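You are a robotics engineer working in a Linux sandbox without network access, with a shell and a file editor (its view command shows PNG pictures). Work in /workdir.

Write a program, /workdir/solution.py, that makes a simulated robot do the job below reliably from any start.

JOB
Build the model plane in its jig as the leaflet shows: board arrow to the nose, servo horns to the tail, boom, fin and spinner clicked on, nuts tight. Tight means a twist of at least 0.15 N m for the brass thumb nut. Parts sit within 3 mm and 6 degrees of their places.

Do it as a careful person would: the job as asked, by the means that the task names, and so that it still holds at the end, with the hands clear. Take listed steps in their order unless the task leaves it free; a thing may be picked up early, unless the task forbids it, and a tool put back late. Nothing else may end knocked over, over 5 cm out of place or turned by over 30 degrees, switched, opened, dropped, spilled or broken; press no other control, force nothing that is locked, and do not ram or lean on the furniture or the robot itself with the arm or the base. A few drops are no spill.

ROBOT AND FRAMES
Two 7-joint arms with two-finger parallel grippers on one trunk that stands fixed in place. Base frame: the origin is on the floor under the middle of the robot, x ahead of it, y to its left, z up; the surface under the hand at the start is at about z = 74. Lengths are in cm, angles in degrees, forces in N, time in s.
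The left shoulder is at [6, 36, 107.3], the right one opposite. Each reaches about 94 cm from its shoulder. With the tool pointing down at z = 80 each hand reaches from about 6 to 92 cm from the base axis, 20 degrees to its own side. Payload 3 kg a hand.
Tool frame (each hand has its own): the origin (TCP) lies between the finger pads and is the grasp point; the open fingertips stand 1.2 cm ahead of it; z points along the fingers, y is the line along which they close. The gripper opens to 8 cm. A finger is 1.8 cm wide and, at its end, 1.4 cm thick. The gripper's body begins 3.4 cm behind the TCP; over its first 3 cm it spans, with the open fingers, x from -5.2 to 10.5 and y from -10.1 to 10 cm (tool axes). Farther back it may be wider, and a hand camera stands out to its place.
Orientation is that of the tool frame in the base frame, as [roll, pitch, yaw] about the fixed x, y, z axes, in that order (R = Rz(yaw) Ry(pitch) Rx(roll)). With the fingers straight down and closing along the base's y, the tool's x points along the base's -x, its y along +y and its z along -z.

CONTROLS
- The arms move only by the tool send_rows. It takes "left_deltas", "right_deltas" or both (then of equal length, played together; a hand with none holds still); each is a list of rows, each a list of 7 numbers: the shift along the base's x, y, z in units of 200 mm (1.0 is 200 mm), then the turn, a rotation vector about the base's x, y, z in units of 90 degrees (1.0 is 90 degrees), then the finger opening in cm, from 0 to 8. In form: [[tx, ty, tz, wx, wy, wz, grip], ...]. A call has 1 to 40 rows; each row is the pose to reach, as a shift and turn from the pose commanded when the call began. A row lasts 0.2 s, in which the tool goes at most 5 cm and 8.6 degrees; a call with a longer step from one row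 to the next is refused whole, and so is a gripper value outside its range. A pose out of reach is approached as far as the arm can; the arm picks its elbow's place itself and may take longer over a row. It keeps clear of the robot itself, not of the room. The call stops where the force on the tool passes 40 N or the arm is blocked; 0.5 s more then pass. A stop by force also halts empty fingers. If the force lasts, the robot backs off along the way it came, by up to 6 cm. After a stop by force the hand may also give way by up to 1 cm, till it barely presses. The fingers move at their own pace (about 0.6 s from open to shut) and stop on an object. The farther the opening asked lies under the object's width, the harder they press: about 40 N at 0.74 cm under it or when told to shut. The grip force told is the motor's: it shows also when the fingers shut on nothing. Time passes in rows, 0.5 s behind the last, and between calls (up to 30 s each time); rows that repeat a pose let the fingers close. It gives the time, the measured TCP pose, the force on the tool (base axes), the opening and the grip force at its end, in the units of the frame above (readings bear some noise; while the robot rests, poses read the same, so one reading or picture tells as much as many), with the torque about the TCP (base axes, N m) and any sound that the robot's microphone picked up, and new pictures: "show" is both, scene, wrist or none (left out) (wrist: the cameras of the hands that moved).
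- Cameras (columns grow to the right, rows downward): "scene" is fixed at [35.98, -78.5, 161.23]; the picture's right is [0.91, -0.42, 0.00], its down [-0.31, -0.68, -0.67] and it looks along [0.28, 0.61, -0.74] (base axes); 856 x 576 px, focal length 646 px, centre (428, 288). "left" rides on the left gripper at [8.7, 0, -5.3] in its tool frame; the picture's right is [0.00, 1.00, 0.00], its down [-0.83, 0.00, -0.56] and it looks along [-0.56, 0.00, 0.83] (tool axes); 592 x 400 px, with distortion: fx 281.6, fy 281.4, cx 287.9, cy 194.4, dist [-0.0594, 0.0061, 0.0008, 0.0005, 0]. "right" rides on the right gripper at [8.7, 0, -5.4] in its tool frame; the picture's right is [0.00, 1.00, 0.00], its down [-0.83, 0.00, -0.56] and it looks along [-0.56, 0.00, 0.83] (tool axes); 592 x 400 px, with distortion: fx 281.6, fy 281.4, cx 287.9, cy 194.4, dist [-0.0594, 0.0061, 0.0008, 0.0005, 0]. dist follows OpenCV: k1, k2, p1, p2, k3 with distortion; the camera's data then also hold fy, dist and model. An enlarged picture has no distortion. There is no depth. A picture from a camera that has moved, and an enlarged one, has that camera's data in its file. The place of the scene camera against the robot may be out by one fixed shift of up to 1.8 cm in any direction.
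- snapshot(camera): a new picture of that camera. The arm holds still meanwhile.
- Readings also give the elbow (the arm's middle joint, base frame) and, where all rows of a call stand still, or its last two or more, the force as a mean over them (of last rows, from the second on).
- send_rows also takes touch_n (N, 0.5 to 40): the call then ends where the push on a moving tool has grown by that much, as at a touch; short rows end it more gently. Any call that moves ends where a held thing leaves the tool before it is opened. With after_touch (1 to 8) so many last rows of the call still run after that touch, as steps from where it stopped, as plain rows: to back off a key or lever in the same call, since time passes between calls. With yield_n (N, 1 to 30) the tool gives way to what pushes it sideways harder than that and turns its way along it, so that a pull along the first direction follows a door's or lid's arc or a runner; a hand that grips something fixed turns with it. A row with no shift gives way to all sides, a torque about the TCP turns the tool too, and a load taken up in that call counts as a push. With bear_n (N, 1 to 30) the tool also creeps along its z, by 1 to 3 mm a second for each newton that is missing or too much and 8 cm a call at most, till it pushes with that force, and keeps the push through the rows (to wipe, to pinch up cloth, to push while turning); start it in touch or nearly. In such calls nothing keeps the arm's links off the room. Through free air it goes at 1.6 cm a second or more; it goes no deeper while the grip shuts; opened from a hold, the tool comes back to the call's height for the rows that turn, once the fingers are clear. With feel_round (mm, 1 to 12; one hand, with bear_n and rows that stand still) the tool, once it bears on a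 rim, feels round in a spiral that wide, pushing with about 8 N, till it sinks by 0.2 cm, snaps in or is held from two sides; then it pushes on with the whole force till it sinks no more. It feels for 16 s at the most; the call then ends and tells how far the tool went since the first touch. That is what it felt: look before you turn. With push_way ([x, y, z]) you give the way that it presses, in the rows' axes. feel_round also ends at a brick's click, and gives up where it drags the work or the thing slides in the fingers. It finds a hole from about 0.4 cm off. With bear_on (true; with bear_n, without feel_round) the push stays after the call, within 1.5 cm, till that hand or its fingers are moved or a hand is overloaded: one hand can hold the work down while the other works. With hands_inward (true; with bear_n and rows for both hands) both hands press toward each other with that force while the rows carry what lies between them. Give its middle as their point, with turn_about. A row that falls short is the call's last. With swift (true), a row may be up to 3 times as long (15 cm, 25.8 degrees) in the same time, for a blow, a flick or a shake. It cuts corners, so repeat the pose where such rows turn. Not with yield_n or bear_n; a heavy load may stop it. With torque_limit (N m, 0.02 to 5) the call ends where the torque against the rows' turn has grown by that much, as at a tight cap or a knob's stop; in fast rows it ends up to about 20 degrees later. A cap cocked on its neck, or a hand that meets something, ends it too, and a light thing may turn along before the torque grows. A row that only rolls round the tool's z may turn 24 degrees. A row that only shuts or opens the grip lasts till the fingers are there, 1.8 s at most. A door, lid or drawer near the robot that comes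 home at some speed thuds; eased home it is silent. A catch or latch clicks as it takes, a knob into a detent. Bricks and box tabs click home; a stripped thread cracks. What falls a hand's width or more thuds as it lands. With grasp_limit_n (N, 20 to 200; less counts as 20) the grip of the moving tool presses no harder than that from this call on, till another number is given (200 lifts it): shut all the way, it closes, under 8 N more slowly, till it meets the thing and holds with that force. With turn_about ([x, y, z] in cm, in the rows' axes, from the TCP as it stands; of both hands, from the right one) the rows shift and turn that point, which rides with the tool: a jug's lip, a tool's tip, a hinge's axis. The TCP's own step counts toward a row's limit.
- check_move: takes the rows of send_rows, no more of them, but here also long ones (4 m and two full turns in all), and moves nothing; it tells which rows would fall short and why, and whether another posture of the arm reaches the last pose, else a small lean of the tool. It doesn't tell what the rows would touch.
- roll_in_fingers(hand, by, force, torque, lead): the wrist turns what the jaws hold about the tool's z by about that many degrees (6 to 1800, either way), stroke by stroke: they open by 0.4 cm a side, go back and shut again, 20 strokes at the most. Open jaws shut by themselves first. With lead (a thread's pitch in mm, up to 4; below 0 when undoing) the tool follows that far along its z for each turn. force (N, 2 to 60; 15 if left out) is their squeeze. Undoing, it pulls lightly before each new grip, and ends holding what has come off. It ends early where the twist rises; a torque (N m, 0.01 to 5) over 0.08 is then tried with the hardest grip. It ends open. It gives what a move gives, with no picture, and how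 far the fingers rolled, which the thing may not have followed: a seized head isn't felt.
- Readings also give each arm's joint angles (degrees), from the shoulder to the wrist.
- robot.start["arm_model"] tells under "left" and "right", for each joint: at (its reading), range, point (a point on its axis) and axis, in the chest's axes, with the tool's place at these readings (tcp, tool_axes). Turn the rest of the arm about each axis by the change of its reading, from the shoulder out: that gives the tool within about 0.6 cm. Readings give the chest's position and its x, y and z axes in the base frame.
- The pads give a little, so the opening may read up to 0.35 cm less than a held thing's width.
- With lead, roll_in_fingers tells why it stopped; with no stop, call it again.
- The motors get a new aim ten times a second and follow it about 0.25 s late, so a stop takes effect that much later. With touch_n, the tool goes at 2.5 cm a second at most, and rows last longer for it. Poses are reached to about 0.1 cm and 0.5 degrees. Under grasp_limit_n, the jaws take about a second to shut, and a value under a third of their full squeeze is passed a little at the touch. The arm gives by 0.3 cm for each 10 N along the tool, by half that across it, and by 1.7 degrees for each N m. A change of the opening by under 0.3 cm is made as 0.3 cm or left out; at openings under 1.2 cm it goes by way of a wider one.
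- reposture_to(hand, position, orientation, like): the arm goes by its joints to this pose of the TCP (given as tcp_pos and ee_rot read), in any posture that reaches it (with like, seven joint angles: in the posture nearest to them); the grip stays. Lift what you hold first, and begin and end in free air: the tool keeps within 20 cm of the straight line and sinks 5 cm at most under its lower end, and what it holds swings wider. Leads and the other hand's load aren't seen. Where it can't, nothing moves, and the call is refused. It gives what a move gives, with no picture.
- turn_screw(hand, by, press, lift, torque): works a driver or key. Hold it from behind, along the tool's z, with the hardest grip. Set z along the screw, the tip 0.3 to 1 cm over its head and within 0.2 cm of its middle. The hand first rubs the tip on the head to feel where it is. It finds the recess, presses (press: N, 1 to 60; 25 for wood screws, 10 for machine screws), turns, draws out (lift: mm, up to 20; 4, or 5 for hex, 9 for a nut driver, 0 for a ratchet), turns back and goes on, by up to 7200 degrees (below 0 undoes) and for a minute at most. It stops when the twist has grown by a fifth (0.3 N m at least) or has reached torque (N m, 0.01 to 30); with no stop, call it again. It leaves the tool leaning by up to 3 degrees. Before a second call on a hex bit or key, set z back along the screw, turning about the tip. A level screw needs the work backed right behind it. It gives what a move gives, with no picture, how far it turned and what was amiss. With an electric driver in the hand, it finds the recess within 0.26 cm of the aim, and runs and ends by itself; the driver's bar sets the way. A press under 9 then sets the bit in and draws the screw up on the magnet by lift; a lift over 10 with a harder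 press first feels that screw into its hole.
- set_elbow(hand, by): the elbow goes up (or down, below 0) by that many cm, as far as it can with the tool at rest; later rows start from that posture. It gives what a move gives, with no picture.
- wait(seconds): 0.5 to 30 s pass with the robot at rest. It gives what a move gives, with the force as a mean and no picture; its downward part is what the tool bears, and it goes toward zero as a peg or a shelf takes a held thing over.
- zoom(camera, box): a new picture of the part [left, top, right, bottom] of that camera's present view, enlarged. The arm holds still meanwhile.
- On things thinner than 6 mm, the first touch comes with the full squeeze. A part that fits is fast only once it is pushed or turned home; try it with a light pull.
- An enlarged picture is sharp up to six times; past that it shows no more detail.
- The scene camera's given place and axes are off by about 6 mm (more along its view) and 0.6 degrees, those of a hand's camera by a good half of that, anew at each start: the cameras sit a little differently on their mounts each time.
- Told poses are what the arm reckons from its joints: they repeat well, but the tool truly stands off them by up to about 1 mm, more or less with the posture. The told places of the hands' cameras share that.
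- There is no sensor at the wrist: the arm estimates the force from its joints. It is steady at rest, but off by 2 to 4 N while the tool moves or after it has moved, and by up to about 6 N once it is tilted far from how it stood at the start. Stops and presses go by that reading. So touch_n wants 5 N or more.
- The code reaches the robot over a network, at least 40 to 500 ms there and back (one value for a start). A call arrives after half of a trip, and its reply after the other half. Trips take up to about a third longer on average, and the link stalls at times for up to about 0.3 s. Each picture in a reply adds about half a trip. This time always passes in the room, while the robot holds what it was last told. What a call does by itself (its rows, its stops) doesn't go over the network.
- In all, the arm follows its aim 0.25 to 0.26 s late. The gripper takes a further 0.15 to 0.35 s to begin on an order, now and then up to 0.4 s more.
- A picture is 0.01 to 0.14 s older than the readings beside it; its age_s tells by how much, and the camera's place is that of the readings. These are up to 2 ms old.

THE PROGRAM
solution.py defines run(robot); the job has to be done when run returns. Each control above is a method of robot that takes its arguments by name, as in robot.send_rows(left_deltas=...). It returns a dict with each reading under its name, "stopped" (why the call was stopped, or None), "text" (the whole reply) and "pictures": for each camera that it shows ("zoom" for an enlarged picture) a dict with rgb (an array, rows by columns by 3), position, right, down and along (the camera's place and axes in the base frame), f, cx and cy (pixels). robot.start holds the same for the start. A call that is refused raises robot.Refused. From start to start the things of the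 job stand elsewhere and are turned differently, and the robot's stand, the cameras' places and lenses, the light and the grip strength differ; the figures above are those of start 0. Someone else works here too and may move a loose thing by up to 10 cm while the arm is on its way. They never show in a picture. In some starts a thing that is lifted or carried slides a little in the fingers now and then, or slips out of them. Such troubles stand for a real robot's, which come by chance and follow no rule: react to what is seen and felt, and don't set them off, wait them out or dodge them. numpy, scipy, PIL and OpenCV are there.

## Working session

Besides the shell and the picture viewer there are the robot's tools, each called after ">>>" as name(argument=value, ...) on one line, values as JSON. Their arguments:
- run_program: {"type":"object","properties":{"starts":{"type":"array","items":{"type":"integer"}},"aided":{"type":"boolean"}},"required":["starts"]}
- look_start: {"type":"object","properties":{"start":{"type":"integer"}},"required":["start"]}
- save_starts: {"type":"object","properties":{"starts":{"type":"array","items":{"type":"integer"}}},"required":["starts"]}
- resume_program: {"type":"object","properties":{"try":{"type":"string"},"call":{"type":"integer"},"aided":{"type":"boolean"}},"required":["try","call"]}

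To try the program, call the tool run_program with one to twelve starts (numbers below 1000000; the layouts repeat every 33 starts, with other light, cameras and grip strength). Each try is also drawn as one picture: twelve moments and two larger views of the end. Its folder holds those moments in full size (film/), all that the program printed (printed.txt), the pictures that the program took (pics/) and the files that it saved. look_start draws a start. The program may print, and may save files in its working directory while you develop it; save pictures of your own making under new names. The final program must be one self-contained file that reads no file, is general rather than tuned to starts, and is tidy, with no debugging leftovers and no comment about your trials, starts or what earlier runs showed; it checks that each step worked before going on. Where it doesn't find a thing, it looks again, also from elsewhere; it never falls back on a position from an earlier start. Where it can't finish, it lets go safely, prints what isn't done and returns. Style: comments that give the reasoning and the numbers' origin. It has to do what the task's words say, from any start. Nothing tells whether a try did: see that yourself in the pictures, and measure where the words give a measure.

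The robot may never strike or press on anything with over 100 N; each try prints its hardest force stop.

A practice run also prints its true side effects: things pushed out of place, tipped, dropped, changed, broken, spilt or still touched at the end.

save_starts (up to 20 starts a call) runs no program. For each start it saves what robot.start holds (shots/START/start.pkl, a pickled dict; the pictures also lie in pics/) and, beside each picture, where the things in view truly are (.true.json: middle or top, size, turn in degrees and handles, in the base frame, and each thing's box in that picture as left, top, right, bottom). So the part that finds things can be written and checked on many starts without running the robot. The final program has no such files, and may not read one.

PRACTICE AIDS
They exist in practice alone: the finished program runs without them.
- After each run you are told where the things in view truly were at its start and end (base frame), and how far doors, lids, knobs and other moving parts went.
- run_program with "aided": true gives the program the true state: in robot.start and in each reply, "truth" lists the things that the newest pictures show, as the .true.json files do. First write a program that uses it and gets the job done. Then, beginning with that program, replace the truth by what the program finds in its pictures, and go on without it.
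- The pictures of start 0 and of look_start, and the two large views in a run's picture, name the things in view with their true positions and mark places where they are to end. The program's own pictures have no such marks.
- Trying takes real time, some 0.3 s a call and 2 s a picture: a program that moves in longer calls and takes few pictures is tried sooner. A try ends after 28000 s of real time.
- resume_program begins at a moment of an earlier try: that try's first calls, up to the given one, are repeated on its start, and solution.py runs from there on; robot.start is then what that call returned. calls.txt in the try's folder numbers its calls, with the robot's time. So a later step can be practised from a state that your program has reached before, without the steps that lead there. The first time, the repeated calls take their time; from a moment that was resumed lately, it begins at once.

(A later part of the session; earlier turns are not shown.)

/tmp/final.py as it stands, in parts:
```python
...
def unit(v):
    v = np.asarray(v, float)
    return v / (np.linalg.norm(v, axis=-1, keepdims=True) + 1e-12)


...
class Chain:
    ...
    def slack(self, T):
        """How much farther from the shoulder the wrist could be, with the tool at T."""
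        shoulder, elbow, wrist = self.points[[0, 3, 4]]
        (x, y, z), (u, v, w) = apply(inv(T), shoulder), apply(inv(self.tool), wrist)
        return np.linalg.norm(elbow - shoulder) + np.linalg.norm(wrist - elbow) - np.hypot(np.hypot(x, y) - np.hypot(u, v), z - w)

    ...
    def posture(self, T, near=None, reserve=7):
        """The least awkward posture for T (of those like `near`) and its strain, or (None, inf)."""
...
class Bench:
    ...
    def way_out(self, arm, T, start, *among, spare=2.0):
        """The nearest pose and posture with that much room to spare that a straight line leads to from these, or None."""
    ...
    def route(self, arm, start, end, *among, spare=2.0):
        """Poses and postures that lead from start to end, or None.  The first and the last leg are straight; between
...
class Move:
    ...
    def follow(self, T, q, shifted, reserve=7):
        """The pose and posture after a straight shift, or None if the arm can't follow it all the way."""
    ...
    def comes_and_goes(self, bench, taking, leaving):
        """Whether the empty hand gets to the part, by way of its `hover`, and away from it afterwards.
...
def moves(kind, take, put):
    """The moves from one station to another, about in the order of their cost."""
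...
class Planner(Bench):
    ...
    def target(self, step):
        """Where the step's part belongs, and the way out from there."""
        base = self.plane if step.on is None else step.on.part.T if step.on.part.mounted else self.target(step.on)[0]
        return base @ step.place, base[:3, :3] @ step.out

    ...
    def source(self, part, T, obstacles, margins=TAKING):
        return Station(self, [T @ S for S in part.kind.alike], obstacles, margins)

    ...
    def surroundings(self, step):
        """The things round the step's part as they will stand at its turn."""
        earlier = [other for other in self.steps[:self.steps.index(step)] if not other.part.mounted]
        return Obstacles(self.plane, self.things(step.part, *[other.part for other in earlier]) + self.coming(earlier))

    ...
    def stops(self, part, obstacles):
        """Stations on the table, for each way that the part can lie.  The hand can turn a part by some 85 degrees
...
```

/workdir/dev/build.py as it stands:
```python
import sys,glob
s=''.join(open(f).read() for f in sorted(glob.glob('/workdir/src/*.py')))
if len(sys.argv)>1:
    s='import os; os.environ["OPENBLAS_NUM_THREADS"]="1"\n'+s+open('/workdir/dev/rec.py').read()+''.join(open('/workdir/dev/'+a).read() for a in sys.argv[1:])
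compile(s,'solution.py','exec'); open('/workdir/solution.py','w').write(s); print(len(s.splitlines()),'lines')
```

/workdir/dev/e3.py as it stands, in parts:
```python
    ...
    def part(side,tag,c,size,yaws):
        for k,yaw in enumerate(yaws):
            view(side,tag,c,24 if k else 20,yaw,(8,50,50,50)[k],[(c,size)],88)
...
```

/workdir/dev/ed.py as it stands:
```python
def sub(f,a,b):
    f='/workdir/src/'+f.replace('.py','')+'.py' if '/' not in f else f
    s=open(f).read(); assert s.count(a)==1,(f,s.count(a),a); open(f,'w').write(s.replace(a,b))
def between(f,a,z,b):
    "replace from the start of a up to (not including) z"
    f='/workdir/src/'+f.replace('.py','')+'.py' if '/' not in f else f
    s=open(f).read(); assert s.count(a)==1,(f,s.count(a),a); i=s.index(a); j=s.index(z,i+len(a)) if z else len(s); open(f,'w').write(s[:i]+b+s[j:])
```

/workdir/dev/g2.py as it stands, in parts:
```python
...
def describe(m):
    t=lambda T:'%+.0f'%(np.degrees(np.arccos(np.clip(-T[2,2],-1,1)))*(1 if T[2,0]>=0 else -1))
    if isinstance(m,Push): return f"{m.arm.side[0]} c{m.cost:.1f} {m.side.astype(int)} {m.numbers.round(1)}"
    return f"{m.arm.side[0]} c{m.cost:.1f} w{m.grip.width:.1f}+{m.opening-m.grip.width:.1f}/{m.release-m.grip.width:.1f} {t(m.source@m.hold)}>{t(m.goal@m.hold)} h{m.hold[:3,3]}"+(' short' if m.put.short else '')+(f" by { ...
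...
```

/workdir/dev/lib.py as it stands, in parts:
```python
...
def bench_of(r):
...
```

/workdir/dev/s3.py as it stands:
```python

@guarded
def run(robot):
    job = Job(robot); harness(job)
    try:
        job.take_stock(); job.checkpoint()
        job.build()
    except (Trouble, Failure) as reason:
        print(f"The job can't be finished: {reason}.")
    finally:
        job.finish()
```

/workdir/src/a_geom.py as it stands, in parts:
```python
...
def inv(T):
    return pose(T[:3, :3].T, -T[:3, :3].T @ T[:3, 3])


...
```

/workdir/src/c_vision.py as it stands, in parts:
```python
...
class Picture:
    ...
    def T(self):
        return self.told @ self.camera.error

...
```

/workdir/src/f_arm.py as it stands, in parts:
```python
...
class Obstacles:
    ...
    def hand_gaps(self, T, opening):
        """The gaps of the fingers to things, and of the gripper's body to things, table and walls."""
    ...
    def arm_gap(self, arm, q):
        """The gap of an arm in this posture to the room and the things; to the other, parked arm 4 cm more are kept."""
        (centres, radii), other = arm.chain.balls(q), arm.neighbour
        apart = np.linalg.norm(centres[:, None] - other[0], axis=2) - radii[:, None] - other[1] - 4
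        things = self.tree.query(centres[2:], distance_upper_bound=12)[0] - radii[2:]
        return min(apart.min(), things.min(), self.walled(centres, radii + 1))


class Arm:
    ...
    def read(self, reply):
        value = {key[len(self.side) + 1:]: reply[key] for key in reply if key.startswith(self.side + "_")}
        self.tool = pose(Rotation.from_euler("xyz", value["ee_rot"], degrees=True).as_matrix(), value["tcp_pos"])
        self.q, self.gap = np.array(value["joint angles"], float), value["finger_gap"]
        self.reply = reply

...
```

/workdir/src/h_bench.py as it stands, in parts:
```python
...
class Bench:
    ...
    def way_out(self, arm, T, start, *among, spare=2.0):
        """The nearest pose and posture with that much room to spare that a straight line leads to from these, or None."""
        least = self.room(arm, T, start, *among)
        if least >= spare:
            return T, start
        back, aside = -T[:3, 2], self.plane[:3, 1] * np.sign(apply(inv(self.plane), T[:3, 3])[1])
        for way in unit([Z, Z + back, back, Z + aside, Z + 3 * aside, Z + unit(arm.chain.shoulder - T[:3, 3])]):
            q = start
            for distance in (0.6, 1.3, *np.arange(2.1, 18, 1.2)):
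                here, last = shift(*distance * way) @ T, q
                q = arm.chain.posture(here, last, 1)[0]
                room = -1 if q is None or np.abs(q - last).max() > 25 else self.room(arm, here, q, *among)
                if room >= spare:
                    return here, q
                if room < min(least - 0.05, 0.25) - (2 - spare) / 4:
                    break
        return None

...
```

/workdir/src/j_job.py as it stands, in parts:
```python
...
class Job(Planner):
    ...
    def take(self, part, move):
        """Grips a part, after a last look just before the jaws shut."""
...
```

```bash
cd /workdir; cat > /tmp/a.py <<'E'
import sys; sys.argv=['x']; exec(open('/workdir/dev/g2.py').read())
b=bench_of('043_start150')
for s in b.steps[:3]: s.part.T=b.target(s)[0]; s.part.mounted=True
step=b.steps[3]; part=step.part
ob=b.surroundings(step); take=b.source(part,part.T,ob)
stop=b.stops(part,ob)[0]
seen=set()
for m in itertools.islice(moves(part.kind,take,stop),80):
    if describe(m)[7:] in seen: continue
    seen.add(describe(m)[7:])
    arm=m.arm
    taking, leaving = ((T, arm.chain.posture(T)[0]) for T in (m.source @ m.hold, m.goal @ m.hold))
    above=m.follow(*leaving,m.put.out); cg=m.comes_and_goes(b,taking,leaving)
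    among=(take.obstacles, m.grip.width, (m.shape, inv(m.hold)))
    print(describe(m),bool(above),cg,bool(getattr(m,'hover',None)),bool(b.route(arm,taking,above,*among)),'out',bool(b.way_out(arm,*taking,*among)),taking[1].round(),round(ob.arm_gap(arm,taking[1]),2),arm.chain.slack(taking[0]).round(1), np.round(ob.hand_gaps(taking[0],m.opening),2))
E
python /tmp/a.py
```

```text
l c0.2 w3.0+1.2/0.7 -0>-0 h[0.  0.  1.4] True True True False out False [-7. 69.  0. 55.  0. 56. -7.] 3.67 2.2 [2.5  0.85]
l c0.3 w3.0+1.2/0.7 +0>-0 h[0.  0.  1.4] True True True False out False [  -9.   69.    4.   55.   -5.   56. -185.] 3.62 2.2 [2.5  0.85]
l c0.2 w3.0+1.2/0.7 -0>-0 h[-0.   0.   1.4] True True True False out False [-7. 69.  0. 55.  0. 56. -7.] 3.67 2.2 [2.5  0.85]
l c0.3 w3.0+1.2/0.7 +0>-0 h[-0.   0.   1.4] True True True False out False [  -9.   69.    4.   55.   -5.   56. -185.] 3.62 2.2 [2.5  0.85]
l c0.1 w3.0+1.2/0.7 -10>-10 h[0.08 0.   1.53] True True True False out False [-7. 62. -0. 71.  2. 37. -9.] 3.62 5.3 [2.5  0.83]
l c0.2 w3.0+1.2/0.7 +10>+10 h[-0.08  0.    1.53] True True True False out False [ -12.   62.    7.   71.   -7.   37. -184.] 2.59 5.3 [2.5  0.83]
l c0.1 w3.0+1.2/0.7 -10>-10 h[-0.08  0.    1.53] True True True False out False [-7. 62. -0. 71.  2. 37. -9.] 3.62 5.3 [2.5  0.83]
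l c0.2 w3.0+1.2/0.7 +10>+10 h[0.08 0.   1.53] True True True False out False [ -12.   62.    7.   71.   -7.   37. -184.] 2.59 5.3 [2.5  0.83]
l c0.4 w3.0+1.2/0.7 +20>+20 h[-0.2   0.    1.64] True True True False out False [ -14.   60.    8.   81.   -9.   20. -183.] 1.68 8.0 [2.5  0.81]
l c0.4 w3.0+1.2/0.7 +20>+20 h[0.2  0.   1.64] True True True False out False [ -14.   60.    8.   81.   -9.   20. -183.] 1.68 8.0 [2.5  0.81]
l c0.4 w3.0+1.2/0.7 -20>-20 h[0.2  0.   1.64] True True True False out False [ -7.  59.  -0.  81.   7.  20. -13.] 3.58 8.0 [2.5  0.81]
l c0.4 w3.0+1.2/0.7 -20>-20 h[-0.2   0.    1.64] True True True False out False [ -7.  59.  -0.  81.   7.  20. -13.] 3.58 8.0 [2.5  0.81]
l c0.8 w3.0+1.2/0.7 -30>-30 h[0.33 0.   1.67] True True True False out False [ -5.  59.   1.  87.  24.   5. -29.] 3.53 9.9 [2.5 0.8]
l c0.8 w3.0+1.2/0.7 -30>-30 h[-0.33  0.    1.67] True True True False out False [ -5.  59.   1.  87.  24.   5. -29.] 3.53 9.9 [2.5 0.8]
l c0.8 w3.0+1.2/0.7 +30>+30 h[-0.33  0.    1.67] True True True False out False [ -15.   59.    9.   87.  -12.    4. -182.] 1.0 9.9 [2.5 0.8]
l c0.8 w3.0+1.2/0.7 +30>+30 h[0.33 0.   1.67] True True True False out False [ -15.   59.    9.   87.  -12.    4. -182.] 1.0 9.9 [2.5 0.8]
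```

```bash
cd /workdir; python - <<'E'
exec(open('/workdir/dev/ed.py').read())
sub('h_bench','''        for way in unit([Z, Z + back, back, Z + aside, Z + 3 * aside, Z + unit(arm.chain.shoulder - T[:3, 3])]):
''','''        home, off_wall = unit(arm.chain.shoulder - T[:3, 3]), self.plane[:3, 0]
        for way in unit([Z, Z + back, back, Z + aside, Z + 3 * aside, Z + home, Z + off_wall]):
''')
E
python /tmp/a.py | head -4; timeout 500 tail --pid=$(pgrep -f "xargs -P2" | head -1) -f /dev/null; cat sims.out
```

```text
l c0.2 w3.0+1.2/0.7 -0>-0 h[0.  0.  1.4] True True True True out True [-7. 69.  0. 55.  0. 56. -7.] 3.67 2.2 [2.5  0.85]
l c0.3 w3.0+1.2/0.7 +0>-0 h[0.  0.  1.4] True True True True out True [  -9.   69.    4.   55.   -5.   56. -185.] 3.62 2.2 [2.5  0.85]
l c0.2 w3.0+1.2/0.7 -0>-0 h[-0.   0.   1.4] True True True True out True [-7. 69.  0. 55.  0. 56. -7.] 3.67 2.2 [2.5  0.85]
l c0.3 w3.0+1.2/0.7 +0>-0 h[-0.   0.   1.4] True True True True out True [  -9.   69.    4.   55.   -5.   56. -185.] 3.62 2.2 [2.5  0.85]
039_start133 118s 28 moves ok [17s bridge drag l c5.5] [29s boom move l c1.2]
039_start132 177s 29 moves ok [73s thumb nut push r c1.9]
039_start136 86s 28 moves ok [5s spacer drag l c6.3] [6s spacer drag l c6.5] [22s spinner drag r c6.5]
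039_start135 244s 29 moves ok [62s spacer push l c4.1] [10s spinner drag r c6.1] [68s spinner blocked by red-tipped] [34s spinner push r c1.3] [3s boom move l c5.2]
039_start139 56s 29 moves ok [10s propeller drag l c3.7] [6s boom move r c5.5] [4s spinner move l c5.4]
039_start140 81s 30 moves ok [10s motor drag r c7.9] [16s boom drag l c4.7] [2s boom move l c5.8]
039_start153 74s 26 moves ok [9s bridge drag l c2.5] [29s propeller push l c2.7]
039_start137 367s 30 moves ok [5s motor drag r c5.3] [37s propeller push l c1.2] [153s spinner blocked by red-tipped] [110s spinner push r c1.8] [2s boom move l c7.4] [1s bridge mount l c7.0]
039_start154 142s 29 moves ok [76s fin move l c0.0] [13s red-tipped]
```

```bash
cd /workdir; timeout 570 tail --pid=$(pgrep -f "xargs -P2" | head -1) -f /dev/null; tail -n +10 sims.out
```

```text
043_start138 220s 30 moves ok [6s bridge drag l c4.6] [109s thumb nut push r c0.8] [19s propeller push l c2.1] [46s spinner push r c1.7] [3s boom move l c5.1] [5s fin move r c6.1]
043_start142 152s 31 moves ok [3s servo drag l c3.5] [51s spacer push l c1.6] [47s spinner push l c2.0] [1s spinner drag l c4.0] [2s boom move l c5.1]
043_start143 51s 27 moves ok [7s bridge drag l c8.5]
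043_start145 69s 30 moves ok [3s motor drag l c3.5] [2s motor drag l c3.3] [4s propeller drag l c4.5]
043_start147 78s 27 moves ok [15s propeller drag l c5.6]
043_start146 126s 31 moves ok [9s motor drag r c3.4] [3s propeller drag l c2.5] [37s spinner push r c2.3]
043_start149 99s 27 moves ok [44s spacer push l c4.7]
043_start152 181s 31 moves ok [47s spacer push l c1.5] [46s spinner push l c1.9] [10s boom drag l c8.2]
```

```bash
cd /workdir; mkdir -p bak/c13 && cp src/*.py bak/c13/; python dev/build.py s3.py
```

```text
2741 lines
```

>>> run_program(starts=[141,150,166,167,168,169,170,171,172,173,174,175])

```text
start 141: the program ran to its end; ended at 1356 s after 676 calls; force stops 0; side effects: none; picture: runs/044_start141/film.png
truly, at the start (base frame, cm): yellow battery middle [63.0, 29.5, 75.1], turned 153.0 degrees; purple receiver middle [78.9, 29.7, 74.9], turned -35.0 degrees; tail servo middle [59.2, 40.3, 75.8], turned -163.0 degrees; tail servo middle [82.2, 3.7, 75.8], turned -173.0 degrees; blue spacer middle [55.0, -0.9, 74.6], turned 81.0 degrees; blue spacer middle [68.3, 24.4, 74.6], turned 58.0 degrees; blue spacer middle [52.2, 17.9, 74.6], turned -42.0 degrees; blue spacer middle [86.5, -5.2, 74.6], turned -120.0 degrees; controller board middle [66.6, -40.8, 74.5], turned 84.0 degrees; cardboard tailplane middle [35.7, 17.4, 74.6], turned -70.0 degrees; green-tipped wing middle [56.1, -26.0, 75.5], turned 98.0 degrees; red-tipped wing middle [78.2, -25.0, 75.5], turned 145.0 degrees; wing bridge middle [74.8, 16.2, 74.4], turned 4.0 degrees; red motor middle [55.9, -14.6, 76.7], turned -77.0 degrees; small propeller middle [71.9, 41.8, 74.5], turned 35.0 degrees; tail boom middle [91.5, 28.1, 75.0], turned -97.0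 degrees
truly, at the end (base frame, cm): yellow battery middle [67.1, -17.7, 82.0], turned 90.0 degrees; purple receiver middle [67.1, 1.9, 81.8], turned -90.0 degrees; tail servo middle [68.8, -2.4, 82.7], turned -90.0 degrees; tail servo middle [65.4, -2.4, 82.7], turned -90.0 degrees; controller board middle [67.0, -8.5, 82.7], turned -90.0 degrees; cardboard tailplane middle [67.1, 20.4, 83.4], turned -90.0 degrees; green-tipped wing middle [55.2, -9.5, 82.9], turned -90.0 degrees; red-tipped wing middle [78.8, -9.5, 82.9], turned -90.0 degrees; wing bridge middle [67.0, -12.4, 84.8], turned -90.0 degrees; red motor middle [67.1, -24.3, 82.8], turned -90.0 degrees; small propeller middle [67.1, -25.4, 82.7], turned -177.0 degrees; tail boom middle [67.1, 13.6, 83.3], turned -90.0 degrees; cardboard fin middle [67.1, 20.7, 88.0], turned -90.0 degrees; brass thumb nut middle [72.5, -12.5, 85.8], turned 174.0 degrees; brass thumb nut middle [61.5, -12.5, 85.8], turned -61.0 degrees; white spinner middle [67.1, -27.4, 82.8], turned -178.0 degrees
REFUSED reposture_to it found no way there; nothing moved
REFUSED reposture_to it found no way there; nothing moved
The plane is built.
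674 calls, sim 1356 s, real 1755 s

start 150: the program ran to its end; ended at 1424 s after 632 calls; force stops 0; side effects: none; picture: runs/044_start150/film.png
truly, at the start (base frame, cm): yellow battery middle [83.1, 44.8, 75.1], turned 179.0 degrees; purple receiver middle [72.9, -0.7, 74.9], turned -57.0 degrees; tail servo middle [32.9, 21.9, 75.8], turned 101.0 degrees; tail servo middle [73.6, 24.1, 75.8], turned -65.0 degrees; blue spacer middle [79.2, 22.7, 74.6], turned -160.0 degrees; blue spacer middle [54.4, 24.9, 74.6], turned 177.0 degrees; blue spacer middle [58.7, 40.2, 74.6], turned -115.0 degrees; blue spacer middle [83.2, -9.5, 74.6], turned 87.0 degrees; controller board middle [78.4, -49.2, 74.5], turned 62.0 degrees; cardboard tailplane middle [41.9, 14.3, 74.6], turned 13.0 degrees; green-tipped wing middle [43.0, -28.2, 75.5], turned -129.0 degrees; red-tipped wing middle [65.3, -30.9, 75.5], turned 98.0 degrees; wing bridge middle [76.4, 9.8, 74.4], turned -5.0 degrees; red motor middle [44.7, -15.6, 76.7], turned 104.0 degrees; small propeller middle [68.6, 35.6, 74.5], turned -89.0 degrees; tail boom middle [81.7, 10.3, 75.0], turned -90.0 degrees
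truly, at the end (base frame, cm): yellow battery middle [62.0, -17.7, 82.0], turned 90.0 degrees; purple receiver middle [62.1, 1.9, 81.8], turned -90.0 degrees; tail servo middle [63.7, -2.4, 82.7], turned -90.0 degrees; tail servo middle [60.4, -2.4, 82.7], turned -90.0 degrees; controller board middle [62.0, -8.5, 82.7], turned -90.0 degrees; cardboard tailplane middle [62.1, 20.4, 83.4], turned -90.0 degrees; green-tipped wing middle [50.3, -9.5, 82.9], turned -90.0 degrees; red-tipped wing middle [73.8, -9.5, 82.9], turned -90.0 degrees; wing bridge middle [62.1, -12.4, 84.8], turned 90.0 degrees; red motor middle [62.1, -24.3, 82.8], turned 0.0 degrees; small propeller middle [62.1, -25.4, 82.7], turned -166.0 degrees; tail boom middle [62.0, 13.6, 83.3], turned -90.0 degrees; cardboard fin middle [62.1, 20.7, 88.0], turned -90.0 degrees; brass thumb nut middle [67.5, -12.5, 85.8], turned -128.0 degrees; brass thumb nut middle [56.5, -12.5, 85.8], turned -29.0 degrees; white spinner middle [62.1, -27.4, 82.8], turned -1.0 degrees
boom: it isn't where it was
REFUSED reposture_to it found no way there; nothing moved
The plane is built.
631 calls, sim 1424 s, real 1788 s

start 166: the program ran to its end; ended at 1433 s after 692 calls; force stops 0; side effects: none; picture: runs/044_start166/film.png
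truly, at the start (base frame, cm): yellow battery middle [44.5, 23.7, 75.1], turned 174.0 degrees; purple receiver middle [81.7, 24.9, 74.9], turned -25.0 degrees; tail servo middle [47.8, 39.2, 75.8], turned -45.0 degrees; tail servo middle [69.1, 24.1, 75.8], turned 67.0 degrees; blue spacer middle [51.6, 25.1, 74.6], turned 78.0 degrees; blue spacer middle [52.3, 17.1, 74.6], turned 59.0 degrees; blue spacer middle [51.2, 10.0, 74.6], turned -142.0 degrees; blue spacer middle [50.1, 29.3, 74.6], turned -15.0 degrees; controller board middle [60.8, -39.4, 74.5], turned -91.0 degrees; cardboard tailplane middle [54.1, 50.9, 74.6], turned 45.0 degrees; green-tipped wing middle [37.0, -7.2, 75.5], turned -92.0 degrees; red-tipped wing middle [61.1, -24.1, 75.5], turned -159.0 degrees; wing bridge middle [70.3, 11.6, 74.4], turned 167.0 degrees; red motor middle [44.9, -19.8, 76.7], turned 155.0 degrees; small propeller middle [80.4, 42.5, 74.5], turned 139.0 degrees; tail boom middle [62.6, 34.0, 75.0], turned 23.0 degrees
truly, at the end (base frame, cm): yellow battery middle [62.1, -7.7, 82.0], turned 90.0 degrees; purple receiver middle [62.1, 11.9, 81.8], turned -90.0 degrees; tail servo middle [63.7, 7.6, 82.7], turned -90.0 degrees; tail servo middle [60.4, 7.6, 82.7], turned -90.0 degrees; blue spacer middle [60.2, -0.3, 81.5], turned 69.0 degrees; blue spacer middle [63.9, -0.3, 81.5], turned 165.0 degrees; controller board middle [62.1, 1.5, 82.7], turned -90.0 degrees; cardboard tailplane middle [62.0, 30.4, 83.4], turned -90.0 degrees; green-tipped wing middle [50.3, 0.5, 82.9], turned -90.0 degrees; red-tipped wing middle [73.8, 0.5, 82.9], turned -90.0 degrees; wing bridge middle [62.1, -2.5, 84.8], turned -90.0 degrees; red motor middle [62.1, -14.2, 82.8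], turned 90.0 degrees; small propeller middle [62.1, -15.4, 82.7], turned 100.0 degrees; tail boom middle [62.0, 23.6, 83.3], turned -90.0 degrees; cardboard fin middle [62.0, 30.7, 88.0], turned -88.0 degrees; brass thumb nut middle [67.5, -2.5, 85.8], turned 1.0 degrees
board: it isn't where it was
REFUSED reposture_to it found no way there; nothing moved
REFUSED reposture_to it found no way there; nothing moved
REFUSED reposture_to it found no way there; nothing moved
boom: it has slipped out of the fingers
green-tipped wing: it has slipped out of the fingers
The plane is built.
689 calls, sim 1433 s, real 1750 s

start 167: the program ran to its end; ended at 1265 s after 651 calls; force stops 0; side effects: none; picture: runs/044_start167/film.png
truly, at the start (base frame, cm): yellow battery middle [63.2, 36.3, 75.1], turned 150.0 degrees; purple receiver middle [86.1, 31.1, 74.9], turned -164.0 degrees; tail servo middle [52.7, 13.7, 75.8], turned -65.0 degrees; tail servo middle [52.6, 52.1, 75.8], turned 159.0 degrees; blue spacer middle [37.1, 7.6, 74.6], turned -17.0 degrees; blue spacer middle [49.4, 19.8, 74.6], turned 113.0 degrees; blue spacer middle [83.9, 20.2, 74.6], turned 163.0 degrees; blue spacer middle [64.9, 29.3, 74.6], turned 132.0 degrees; controller board middle [63.9, -26.7, 74.5], turned 167.0 degrees; cardboard tailplane middle [69.6, 8.0, 74.6], turned 3.0 degrees; green-tipped wing middle [57.4, -46.6, 75.5], turned -109.0 degrees; red-tipped wing middle [77.4, -22.1, 75.5], turned -3.0 degrees; wing bridge middle [76.0, 17.6, 74.4], turned 1.0 degrees; red motor middle [51.6, -17.5, 76.7], turned -39.0 degrees; small propeller middle [79.1, 36.8, 74.5], turned -101.0 degrees; tail boom middle [83.0, 1.0, 75.0], turned 95.0 degrees
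truly, at the end (base frame, cm): yellow battery middle [62.0, -12.7, 82.0], turned 90.0 degrees; purple receiver middle [62.0, 7.0, 81.8], turned 90.0 degrees; tail servo middle [60.3, 2.6, 82.7], turned -90.0 degrees; tail servo middle [63.7, 2.6, 82.7], turned -90.0 degrees; blue spacer middle [63.8, -5.3, 81.5], turned -126.0 degrees; controller board middle [62.0, -3.4, 82.7], turned -90.0 degrees; green-tipped wing middle [50.2, -4.5, 82.9], turned -90.0 degrees; red-tipped wing middle [73.8, -4.6, 82.9], turned -90.0 degrees; wing bridge middle [62.0, -7.5, 84.8], turned 90.0 degrees; red motor middle [62.1, -19.3, 82.8], turned 180.0 degrees; small propeller middle [62.1, -20.4, 82.7], turned 11.0 degrees; tail boom middle [62.0, 18.6, 83.3], turned -90.0 degrees; brass thumb nut middle [67.5, -7.5, 85.8], turned 68.0 degrees; brass thumb nut middle [56.5, -7.5, 85.8], turned 172.0 degrees; white spinner middle [62.1, -22.4, 82.8], turned -1.0 degrees
spacer: it isn't where it was
REFUSED reposture_to it found no way there; nothing moved
REFUSED reposture_to it found no way there; nothing moved
The plane is built.
649 calls, sim 1265 s, real 1549 s

start 168: the program ran to its end; ended at 1421 s after 661 calls; force stops 0; side effects: none; picture: runs/044_start168/film.png
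truly, at the start (base frame, cm): yellow battery middle [59.0, 50.7, 75.1], turned -63.0 degrees; purple receiver middle [45.3, 21.2, 74.9], turned -129.0 degrees; tail servo middle [68.1, 48.9, 75.8], turned -128.0 degrees; tail servo middle [38.8, 20.4, 75.8], turned 142.0 degrees; blue spacer middle [79.1, 35.6, 74.6], turned 164.0 degrees; blue spacer middle [75.2, 24.7, 74.6], turned 65.0 degrees; blue spacer middle [61.5, -19.6, 74.6], turned 111.0 degrees; controller board middle [65.0, -28.5, 74.5], turned -25.0 degrees; cardboard tailplane middle [60.1, 36.8, 74.6], turned 143.0 degrees; green-tipped wing middle [49.1, -29.0, 75.5], turned -100.0 degrees; red-tipped wing middle [80.8, -22.1, 75.5], turned 32.0 degrees; wing bridge middle [79.2, 19.8, 74.4], turned -1.0 degrees; red motor middle [49.5, 3.6, 76.7], turned -12.0 degrees; small propeller middle [81.2, 47.3, 74.5], turned -60.0 degrees; tail boom middle [92.4, 26.0, 75.0], turned -64.0 degrees; cardboard fin middle [64.2, -38.4, 74.6], turned 129.0 degrees
truly, at the end (base frame, cm): yellow battery middle [67.0, -12.7, 82.0], turned 90.0 degrees; purple receiver middle [67.1, 7.0, 81.8], turned 90.0 degrees; tail servo middle [65.4, 2.6, 82.7], turned -90.0 degrees; tail servo middle [68.7, 2.6, 82.7], turned -90.0 degrees; blue spacer middle [68.9, -5.3, 81.5], turned 77.0 degrees; blue spacer middle [65.3, -5.3, 81.5], turned 176.0 degrees; controller board middle [67.1, -3.5, 82.7], turned -90.0 degrees; cardboard tailplane middle [67.0, 25.4, 83.4], turned -90.0 degrees; green-tipped wing middle [55.2, -4.5, 82.9], turned -90.0 degrees; red-tipped wing middle [78.8, -4.6, 82.9], turned -90.0 degrees; wing bridge middle [67.1, -7.5, 84.8], turned -90.0 degrees; red motor middle [67.0,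 -19.2, 82.8], turned 90.0 degrees; small propeller middle [67.0, -20.4, 82.7], turned -173.0 degrees; tail boom middle [67.0, 18.6, 83.3], turned -90.0 degrees; cardboard fin middle [67.0, 25.7, 88.0], turned -89.0 degrees; brass thumb nut middle [72.5, -7.5, 85.8], turned 14.0 degrees
spacer: it isn't where it was
The plane is built.
661 calls, sim 1421 s, real 1832 s

start 169: the program ran to its end; ended at 1308 s after 639 calls; force stops 0; side effects: none; picture: runs/044_start169/film.png
truly, at the start (base frame, cm): yellow battery middle [69.5, 43.3, 75.1], turned -130.0 degrees; purple receiver middle [79.1, 12.3, 74.9], turned -3.0 degrees; tail servo middle [47.9, 44.2, 75.8], turned -128.0 degrees; tail servo middle [50.4, 24.7, 75.8], turned 175.0 degrees; blue spacer middle [71.4, 6.8, 74.6], turned 73.0 degrees; blue spacer middle [55.3, 49.2, 74.6], turned -165.0 degrees; blue spacer middle [41.7, -1.7, 74.6], turned 50.0 degrees; blue spacer middle [78.3, 2.8, 74.6], turned -76.0 degrees; controller board middle [71.7, -45.5, 74.5], turned -74.0 degrees; cardboard tailplane middle [92.0, 39.3, 74.6], turned -3.0 degrees; green-tipped wing middle [45.8, -31.7, 75.5], turned 52.0 degrees; red-tipped wing middle [65.8, -27.8, 75.5], turned 84.0 degrees; wing bridge middle [78.1, 25.8, 74.4], turned -23.0 degrees; red motor middle [42.4, -9.7, 76.7], turned 122.0 degrees; small propeller middle [56.8, 34.7, 74.5], turned -110.0 degrees; tail boom middle [71.0, 22.9, 75.9], turned -94.0 degrees
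truly, at the end (base frame, cm): yellow battery middle [62.0, -7.7, 82.0], turned 90.0 degrees; purple receiver middle [62.0, 11.9, 81.8], turned -90.0 degrees; tail servo middle [63.7, 7.6, 82.7], turned -90.0 degrees; tail servo middle [60.3, 7.6, 82.7], turned -90.0 degrees; blue spacer middle [63.8, -0.3, 81.5], turned -45.0 degrees; controller board middle [62.0, 1.5, 82.7], turned -90.0 degrees; cardboard tailplane middle [62.0, 30.3, 83.4], turned -91.0 degrees; green-tipped wing middle [50.2, 0.5, 82.9], turned -91.0 degrees; red-tipped wing middle [73.8, 0.4, 82.9], turned -90.0 degrees; wing bridge middle [62.0, -2.5, 84.8], turned 90.0 degrees; red motor middle [62.1, -14.2, 82.8], turned 90.0 degrees; small propeller middle [62.1, -15.4, 82.7], turned 73.0 degrees; tail boom middle [62.0, 23.6, 83.3], turned -90.0 degrees; cardboard fin middle [62.0, 30.7, 88.0], turned -88.0 degrees; brass thumb nut middle [56.5, -2.5, 85.8], turned 51.0 degrees; brass thumb nut middle [67.5, -2.5, 85.8], turned -111.0 degrees
spacer: it isn't where it was
The plane is built.
639 calls, sim 1308 s, real 1640 s

start 170: the program ran to its end; ended at 1044 s after 478 calls; force stops 0; side effects: none; picture: runs/044_start170/film.png
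truly, at the start (base frame, cm): yellow battery middle [48.4, 21.5, 75.1], turned -3.0 degrees; purple receiver middle [51.0, 47.9, 74.9], turned -169.0 degrees; tail servo middle [64.4, 33.9, 75.8], turned -175.0 degrees; tail servo middle [48.4, 29.3, 75.8], turned 122.0 degrees; blue spacer middle [65.5, 40.8, 74.6], turned 103.0 degrees; blue spacer middle [47.9, -8.8, 74.6], turned -28.0 degrees; blue spacer middle [59.2, 36.7, 74.6], turned -22.0 degrees; blue spacer middle [78.9, 13.9, 74.6], turned -146.0 degrees; controller board middle [65.8, -32.4, 74.5], turned 19.0 degrees; cardboard tailplane middle [59.3, 23.5, 74.6], turned 8.0 degrees; green-tipped wing middle [48.3, -18.6, 75.5], turned -115.0 degrees; red-tipped wing middle [78.1, -24.8, 75.5], turned 175.0 degrees; wing bridge middle [92.1, 35.1, 74.4], turned 37.0 degrees; red motor middle [84.5, -10.9, 76.7], turned -61.0 degrees; small propeller middle [79.6, 5.2, 74.5], turned -155.0 degrees; tail boom middle [77.5, 25.3, 75.0], turned -43.0 degrees
truly, at the end (base frame, cm): yellow battery middle [67.0, -12.8, 82.0], turned -90.0 degrees; purple receiver middle [67.1, 6.9, 81.8], turned 89.0 degrees; tail servo middle [68.7, 2.6, 82.7], turned -90.0 degrees; tail servo middle [65.4, 2.5, 82.7], turned -90.0 degrees; blue spacer middle [65.2, -5.3, 81.5], turned -146.0 degrees; blue spacer middle [68.8, -5.3, 81.5], turned -118.0 degrees; controller board middle [67.0, -3.6, 82.7], turned -90.0 degrees; cardboard tailplane middle [59.3, 23.5, 74.6], turned 8.0 degrees; green-tipped wing middle [48.3, -18.6, 75.5], turned -115.0 degrees; red-tipped wing middle [81.4, -33.7, 75.5], turned -80.0 degrees; wing bridge middle [80.5, 39.1, 74.4], turned 52.0 degrees; tail boom middle [38.2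, -29.4, 75.9], turned 80.0 degrees; cardboard fin middle [61.3, -46.7, 74.6], turned 26.0 degrees; brass thumb nut middle [36.3, -3.6, 74.6], turned -108.0 degrees; brass thumb nut middle [50.6, 3.1, 74.6], turned 127.0 degrees
boom: it isn't where it was
The job can't be finished: the spinner lies where no hand can take it.
Not mounted: boom, tailplane, fin, red-tipped wing, green-tipped wing, bridge, thumb nut, thumb nut, motor, propeller, spinner.
478 calls, sim 1044 s, real 2016 s

start 171: the program ran to its end; ended at 1519 s after 727 calls; force stops 0; side effects: none; picture: runs/044_start171/film.png
truly, at the start (base frame, cm): yellow battery middle [69.9, 36.7, 75.1], turned -68.0 degrees; purple receiver middle [68.9, 45.6, 74.9], turned -104.0 degrees; tail servo middle [62.7, 47.3, 75.8], turned -137.0 degrees; blue spacer middle [82.5, 9.9, 74.6], turned -148.0 degrees; blue spacer middle [48.8, 44.5, 74.6], turned 14.0 degrees; blue spacer middle [49.6, 48.9, 74.6], turned 140.0 degrees; blue spacer middle [39.6, 22.8, 74.6], turned 45.0 degrees; controller board middle [73.0, -26.1, 74.5], turned 41.0 degrees; cardboard tailplane middle [55.4, 44.4, 74.6], turned -2.0 degrees; green-tipped wing middle [33.1, -30.1, 75.5], turned -46.0 degrees; red-tipped wing middle [75.0, -13.1, 75.5], turned -109.0 degrees; wing bridge middle [74.6, 9.5, 74.4], turned -140.0 degrees; red motor middle [59.8, -19.8, 76.7], turned -170.0 degrees; small propeller middle [92.7, 40.6, 74.5], turned -104.0 degrees; tail boom middle [77.1, 27.1, 75.0], turned -88.0 degrees; cardboard fin middle [53.6, -37.4, 74.6], turned -107.0 degrees
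truly, at the end (base frame, cm): yellow battery middle [62.1, -7.7, 82.0], turned -90.0 degrees; purple receiver middle [62.0, 12.0, 81.8], turned 90.0 degrees; tail servo middle [63.7, 7.6, 82.7], turned -90.0 degrees; tail servo middle [60.4, 7.6, 82.7], turned -90.0 degrees; blue spacer middle [60.3, -0.3, 81.5], turned 58.0 degrees; blue spacer middle [63.8, -0.3, 81.5], turned -146.0 degrees; controller board middle [62.1, 1.6, 82.7], turned -90.0 degrees; cardboard tailplane middle [62.0, 30.4, 83.4], turned -90.0 degrees; green-tipped wing middle [50.3, 0.5, 82.9], turned -90.0 degrees; red-tipped wing middle [73.9, 0.5, 82.9], turned -89.0 degrees; wing bridge middle [62.0, -2.5, 84.8], turned 90.0 degrees; red motor middle [62.1, -14.2, 82.8], turned 1.0 degrees; small propeller middle [62.1, -15.4, 82.7], turned -170.0 degrees; tail boom middle [62.0, 23.6, 83.3], turned -90.0 degrees; cardboard fin middle [62.0, 30.7, 88.0], turned -89.0 degrees; brass thumb nut middle [56.5, -2.5, 85.8], turned 154.0 degrees
tailplane: it has slipped out of the fingers
REFUSED reposture_to it found no way there; nothing moved
REFUSED reposture_to it found no way there; nothing moved
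red-tipped wing: it has slipped out of the fingers
The plane is built.
725 calls, sim 1519 s, real 2208 s

start 172: the program ran to its end; ended at 1353 s after 667 calls; force stops 0; side effects: none; picture: runs/044_start172/film.png
truly, at the start (base frame, cm): yellow battery middle [61.6, 40.5, 75.1], turned -74.0 degrees; purple receiver middle [40.7, 22.6, 74.9], turned -87.0 degrees; tail servo middle [53.2, 19.2, 75.8], turned 159.0 degrees; tail servo middle [48.8, 41.5, 75.8], turned -9.0 degrees; blue spacer middle [51.3, 27.5, 74.6], turned -134.0 degrees; blue spacer middle [68.3, 29.4, 74.6], turned 30.0 degrees; blue spacer middle [46.5, 35.6, 74.6], turned 55.0 degrees; blue spacer middle [73.1, 9.6, 74.6], turned 146.0 degrees; controller board middle [39.1, -22.4, 74.5], turned -144.0 degrees; cardboard tailplane middle [77.3, 51.8, 74.6], turned 130.0 degrees; green-tipped wing middle [54.9, -25.5, 75.5], turned -96.0 degrees; red-tipped wing middle [46.4, -42.0, 75.5], turned -178.0 degrees; wing bridge middle [72.9, 28.6, 74.4], turned -1.0 degrees; red motor middle [47.2, -9.1, 76.7], turned 159.0 degrees; small propeller middle [80.0, 24.1, 74.5], turned -115.0 degrees; tail boom middle [75.1, -12.5, 75.0], turned 71.0 degrees
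truly, at the end (base frame, cm): yellow battery middle [62.0, -7.7, 82.0], turned -90.0 degrees; purple receiver middle [62.1, 12.0, 81.8], turned 90.0 degrees; tail servo middle [60.4, 7.6, 82.7], turned -90.0 degrees; tail servo middle [63.7, 7.6, 82.7], turned -90.0 degrees; blue spacer middle [63.8, -0.2, 81.5], turned 140.0 degrees; controller board middle [62.0, 1.6, 82.7], turned -90.0 degrees; cardboard tailplane middle [62.1, 30.3, 83.4], turned -90.0 degrees; green-tipped wing middle [50.2, 0.5, 82.9], turned -90.0 degrees; red-tipped wing middle [73.8, 0.4, 82.9], turned -90.0 degrees; wing bridge middle [62.1, -2.5, 84.8], turned -90.0 degrees; red motor middle [62.1, -14.2, 82.8], turned 0.0 degrees; small propeller middle [62.1, -15.4, 82.7], turned -27.0 degrees; tail boom middle [62.0, 23.6, 83.3], turned -90.0 degrees; cardboard fin middle [62.0, 30.7, 88.0], turned -89.0 degrees; brass thumb nut middle [67.5, -2.5, 85.8], turned 138.0 degrees; brass thumb nut middle [56.5, -2.5, 85.8], turned -9.0 degrees
thumb nut: it isn't where it was
REFUSED reposture_to it found no way there; nothing moved
REFUSED reposture_to it found no way there; nothing moved
The plane is built.
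665 calls, sim 1353 s, real 1620 s

start 173: the program ran to its end; ended at 1522 s after 710 calls; force stops 0; side effects: none; picture: runs/044_start173/film.png
truly, at the start (base frame, cm): yellow battery middle [77.0, 32.6, 75.1], turned 142.0 degrees; purple receiver middle [39.6, 13.1, 74.9], turned -54.0 degrees; tail servo middle [49.3, 48.8, 75.8], turned -153.0 degrees; tail servo middle [39.5, 20.1, 75.8], turned -18.0 degrees; blue spacer middle [54.5, 26.1, 74.6], turned 38.0 degrees; blue spacer middle [51.3, 55.9, 74.6], turned -96.0 degrees; blue spacer middle [37.1, 34.4, 74.6], turned 109.0 degrees; blue spacer middle [68.9, 30.3, 74.6], turned 50.0 degrees; controller board middle [50.2, -31.8, 74.5], turned -111.0 degrees; cardboard tailplane middle [64.1, 44.7, 74.6], turned -45.0 degrees; green-tipped wing middle [46.9, -11.7, 75.5], turned -116.0 degrees; red-tipped wing middle [63.2, -43.6, 75.5], turned -168.0 degrees; wing bridge middle [80.3, 2.1, 74.4], turned 18.0 degrees; red motor middle [69.3, -6.1, 76.7], turned -117.0 degrees; small propeller middle [82.2, 47.8, 74.5], turned 165.0 degrees; tail boom middle [70.7, 13.9, 75.0], turned -63.0 degrees
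truly, at the end (base frame, cm): yellow battery middle [62.0, -7.7, 82.0], turned 90.0 degrees; purple receiver middle [62.0, 12.0, 81.8], turned -90.0 degrees; tail servo middle [60.3, 7.6, 82.7], turned -90.0 degrees; tail servo middle [63.7, 7.6, 82.7], turned -90.0 degrees; blue spacer middle [63.8, -0.2, 81.5], turned 22.0 degrees; controller board middle [62.0, 1.5, 82.7], turned -90.0 degrees; cardboard tailplane middle [62.0, 30.3, 83.4], turned -90.0 degrees; green-tipped wing middle [50.2, 0.4, 82.9], turned -90.0 degrees; red-tipped wing middle [73.8, 0.4, 82.9], turned -90.0 degrees; wing bridge middle [62.0, -2.5, 84.8], turned 90.0 degrees; red motor middle [62.1, -14.2, 82.8], turned 90.0 degrees; small propeller middle [62.1, -15.4, 82.7], turned -5.0 degrees; tail boom middle [62.0, 23.6, 83.3], turned -90.0 degrees; cardboard fin middle [62.0, 30.7, 88.0], turned -89.0 degrees; brass thumb nut middle [56.5, -2.5, 85.8], turned -125.0 degrees; brass thumb nut middle [67.5, -2.5, 85.8], turned -149.0 degrees
REFUSED reposture_to it found no way there; nothing moved
REFUSED reposture_to it found no way there; nothing moved
REFUSED reposture_to it found no way there; nothing moved
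The plane is built.
707 calls, sim 1522 s, real 1841 s

start 174: the program ran to its end; ended at 1586 s after 659 calls; force stops 0; side effects: none; picture: runs/044_start174/film.png
truly, at the start (base frame, cm): yellow battery middle [63.0, 29.5, 75.1], turned 153.0 degrees; purple receiver middle [78.9, 29.7, 74.9], turned -35.0 degrees; tail servo middle [59.2, 40.4, 75.8], turned -163.0 degrees; tail servo middle [82.2, 3.7, 75.8], turned -173.0 degrees; blue spacer middle [55.0, -0.9, 74.6], turned 81.0 degrees; blue spacer middle [68.3, 24.4, 74.6], turned 58.0 degrees; blue spacer middle [52.2, 17.9, 74.6], turned -42.0 degrees; blue spacer middle [86.5, -5.2, 74.6], turned -120.0 degrees; controller board middle [66.6, -40.8, 74.5], turned 84.0 degrees; cardboard tailplane middle [35.7, 17.4, 74.6], turned -70.0 degrees; green-tipped wing middle [56.1, -26.0, 75.5], turned 98.0 degrees; red-tipped wing middle [78.2, -25.0, 75.5], turned 145.0 degrees; wing bridge middle [74.7, 16.2, 74.4], turned 4.0 degrees; red motor middle [55.9, -14.6, 76.7], turned -77.0 degrees; small propeller middle [71.9, 41.8, 74.5], turned 35.0 degrees; tail boom middle [91.5, 28.1, 75.0], turned -97.0 degrees
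truly, at the end (base frame, cm): yellow battery middle [67.0, -17.7, 82.0], turned 90.0 degrees; purple receiver middle [67.0, 2.0, 81.8], turned -90.0 degrees; tail servo middle [68.7, -2.4, 82.7], turned -90.0 degrees; tail servo middle [65.3, -2.4, 82.7], turned -90.0 degrees; controller board middle [67.0, -8.5, 82.7], turned -90.0 degrees; cardboard tailplane middle [67.0, 20.3, 83.4], turned -90.0 degrees; green-tipped wing middle [55.2, -9.5, 82.9], turned -90.0 degrees; red-tipped wing middle [78.8, -9.5, 82.9], turned -90.0 degrees; wing bridge middle [67.1, -12.5, 84.8], turned -90.0 degrees; red motor middle [67.1, -24.2, 82.8], turned -90.0 degrees; small propeller middle [67.1, -25.4, 82.7], turned -17.0 degrees; tail boom middle [67.0, 13.6, 83.3], turned -90.0 degrees; cardboard fin middle [67.0, 20.7, 88.0], turned -90.0 degrees; brass thumb nut middle [72.5, -12.5, 85.8], turned 139.0 degrees; brass thumb nut middle [61.5, -12.5, 85.8], turned -83.0 degrees; white spinner middle [67.1, -27.4, 82.8], turned -178.0 degrees
REFUSED reposture_to it found no way there; nothing moved
REFUSED reposture_to it found no way there; nothing moved
REFUSED reposture_to it found no way there; nothing moved
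REFUSED reposture_to it found no way there; nothing moved
The plane is built.
655 calls, sim 1585 s, real 1824 s

start 175: the program ran to its end; ended at 1552 s after 683 calls; force stops 0; side effects: none; picture: runs/044_start175/film.png
truly, at the start (base frame, cm): yellow battery middle [53.4, 15.1, 75.1], turned 100.0 degrees; purple receiver middle [65.8, 48.4, 74.9], turned -114.0 degrees; tail servo middle [59.7, 41.9, 75.8], turned 88.0 degrees; tail servo middle [66.9, 22.2, 75.8], turned 139.0 degrees; blue spacer middle [55.6, 9.5, 74.6], turned -102.0 degrees; blue spacer middle [39.9, 4.8, 74.6], turned -90.0 degrees; blue spacer middle [56.9, 35.2, 74.6], turned 141.0 degrees; blue spacer middle [56.6, -16.4, 74.6], turned 47.0 degrees; controller board middle [61.3, -23.3, 74.5], turned -173.0 degrees; cardboard tailplane middle [74.0, 58.7, 74.6], turned -115.0 degrees; green-tipped wing middle [33.7, -6.5, 75.5], turned -153.0 degrees; red-tipped wing middle [75.7, -26.5, 75.5], turned -142.0 degrees; wing bridge middle [73.2, 19.7, 74.4], turned -170.0 degrees; red motor middle [51.3, -14.4, 76.7], turned -30.0 degrees; small propeller middle [79.0, 40.1, 74.5], turned 24.0 degrees; tail boom middle [39.9, 27.8, 75.0], turned 101.0 degrees
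truly, at the end (base frame, cm): yellow battery middle [62.0, -7.7, 82.0], turned -90.0 degrees; purple receiver middle [62.0, 11.9, 81.8], turned 90.0 degrees; tail servo middle [63.6, 7.6, 82.7], turned -90.0 degrees; tail servo middle [60.3, 7.6, 82.7], turned -90.0 degrees; blue spacer middle [60.2, -0.3, 81.5], turned -134.0 degrees; blue spacer middle [63.8, -0.3, 81.5], turned -9.0 degrees; controller board middle [62.0, 1.5, 82.7], turned -90.0 degrees; cardboard tailplane middle [62.0, 30.4, 83.4], turned -90.0 degrees; green-tipped wing middle [50.1, 0.5, 82.9], turned -91.0 degrees; red-tipped wing middle [73.7, 0.5, 82.9], turned -90.0 degrees; wing bridge middle [61.9, -2.5, 84.8], turned 89.0 degrees; red motor middle [62.0, -14.3, 82.8], turned -180.0 degrees; small propeller middle [62.0, -15.4, 82.7], turned 177.0 degrees; tail boom middle [62.0, 23.6, 83.3], turned -90.0 degrees; cardboard fin middle [61.9, 30.7, 88.0], turned -90.0 degrees; brass thumb nut middle [67.5, -2.5, 85.8], turned -51.0 degrees
thumb nut: it isn't where it was
REFUSED reposture_to it found no way there; nothing moved
REFUSED reposture_to it found no way there; nothing moved
The plane is built.
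681 calls, sim 1552 s, real 2050 s
```

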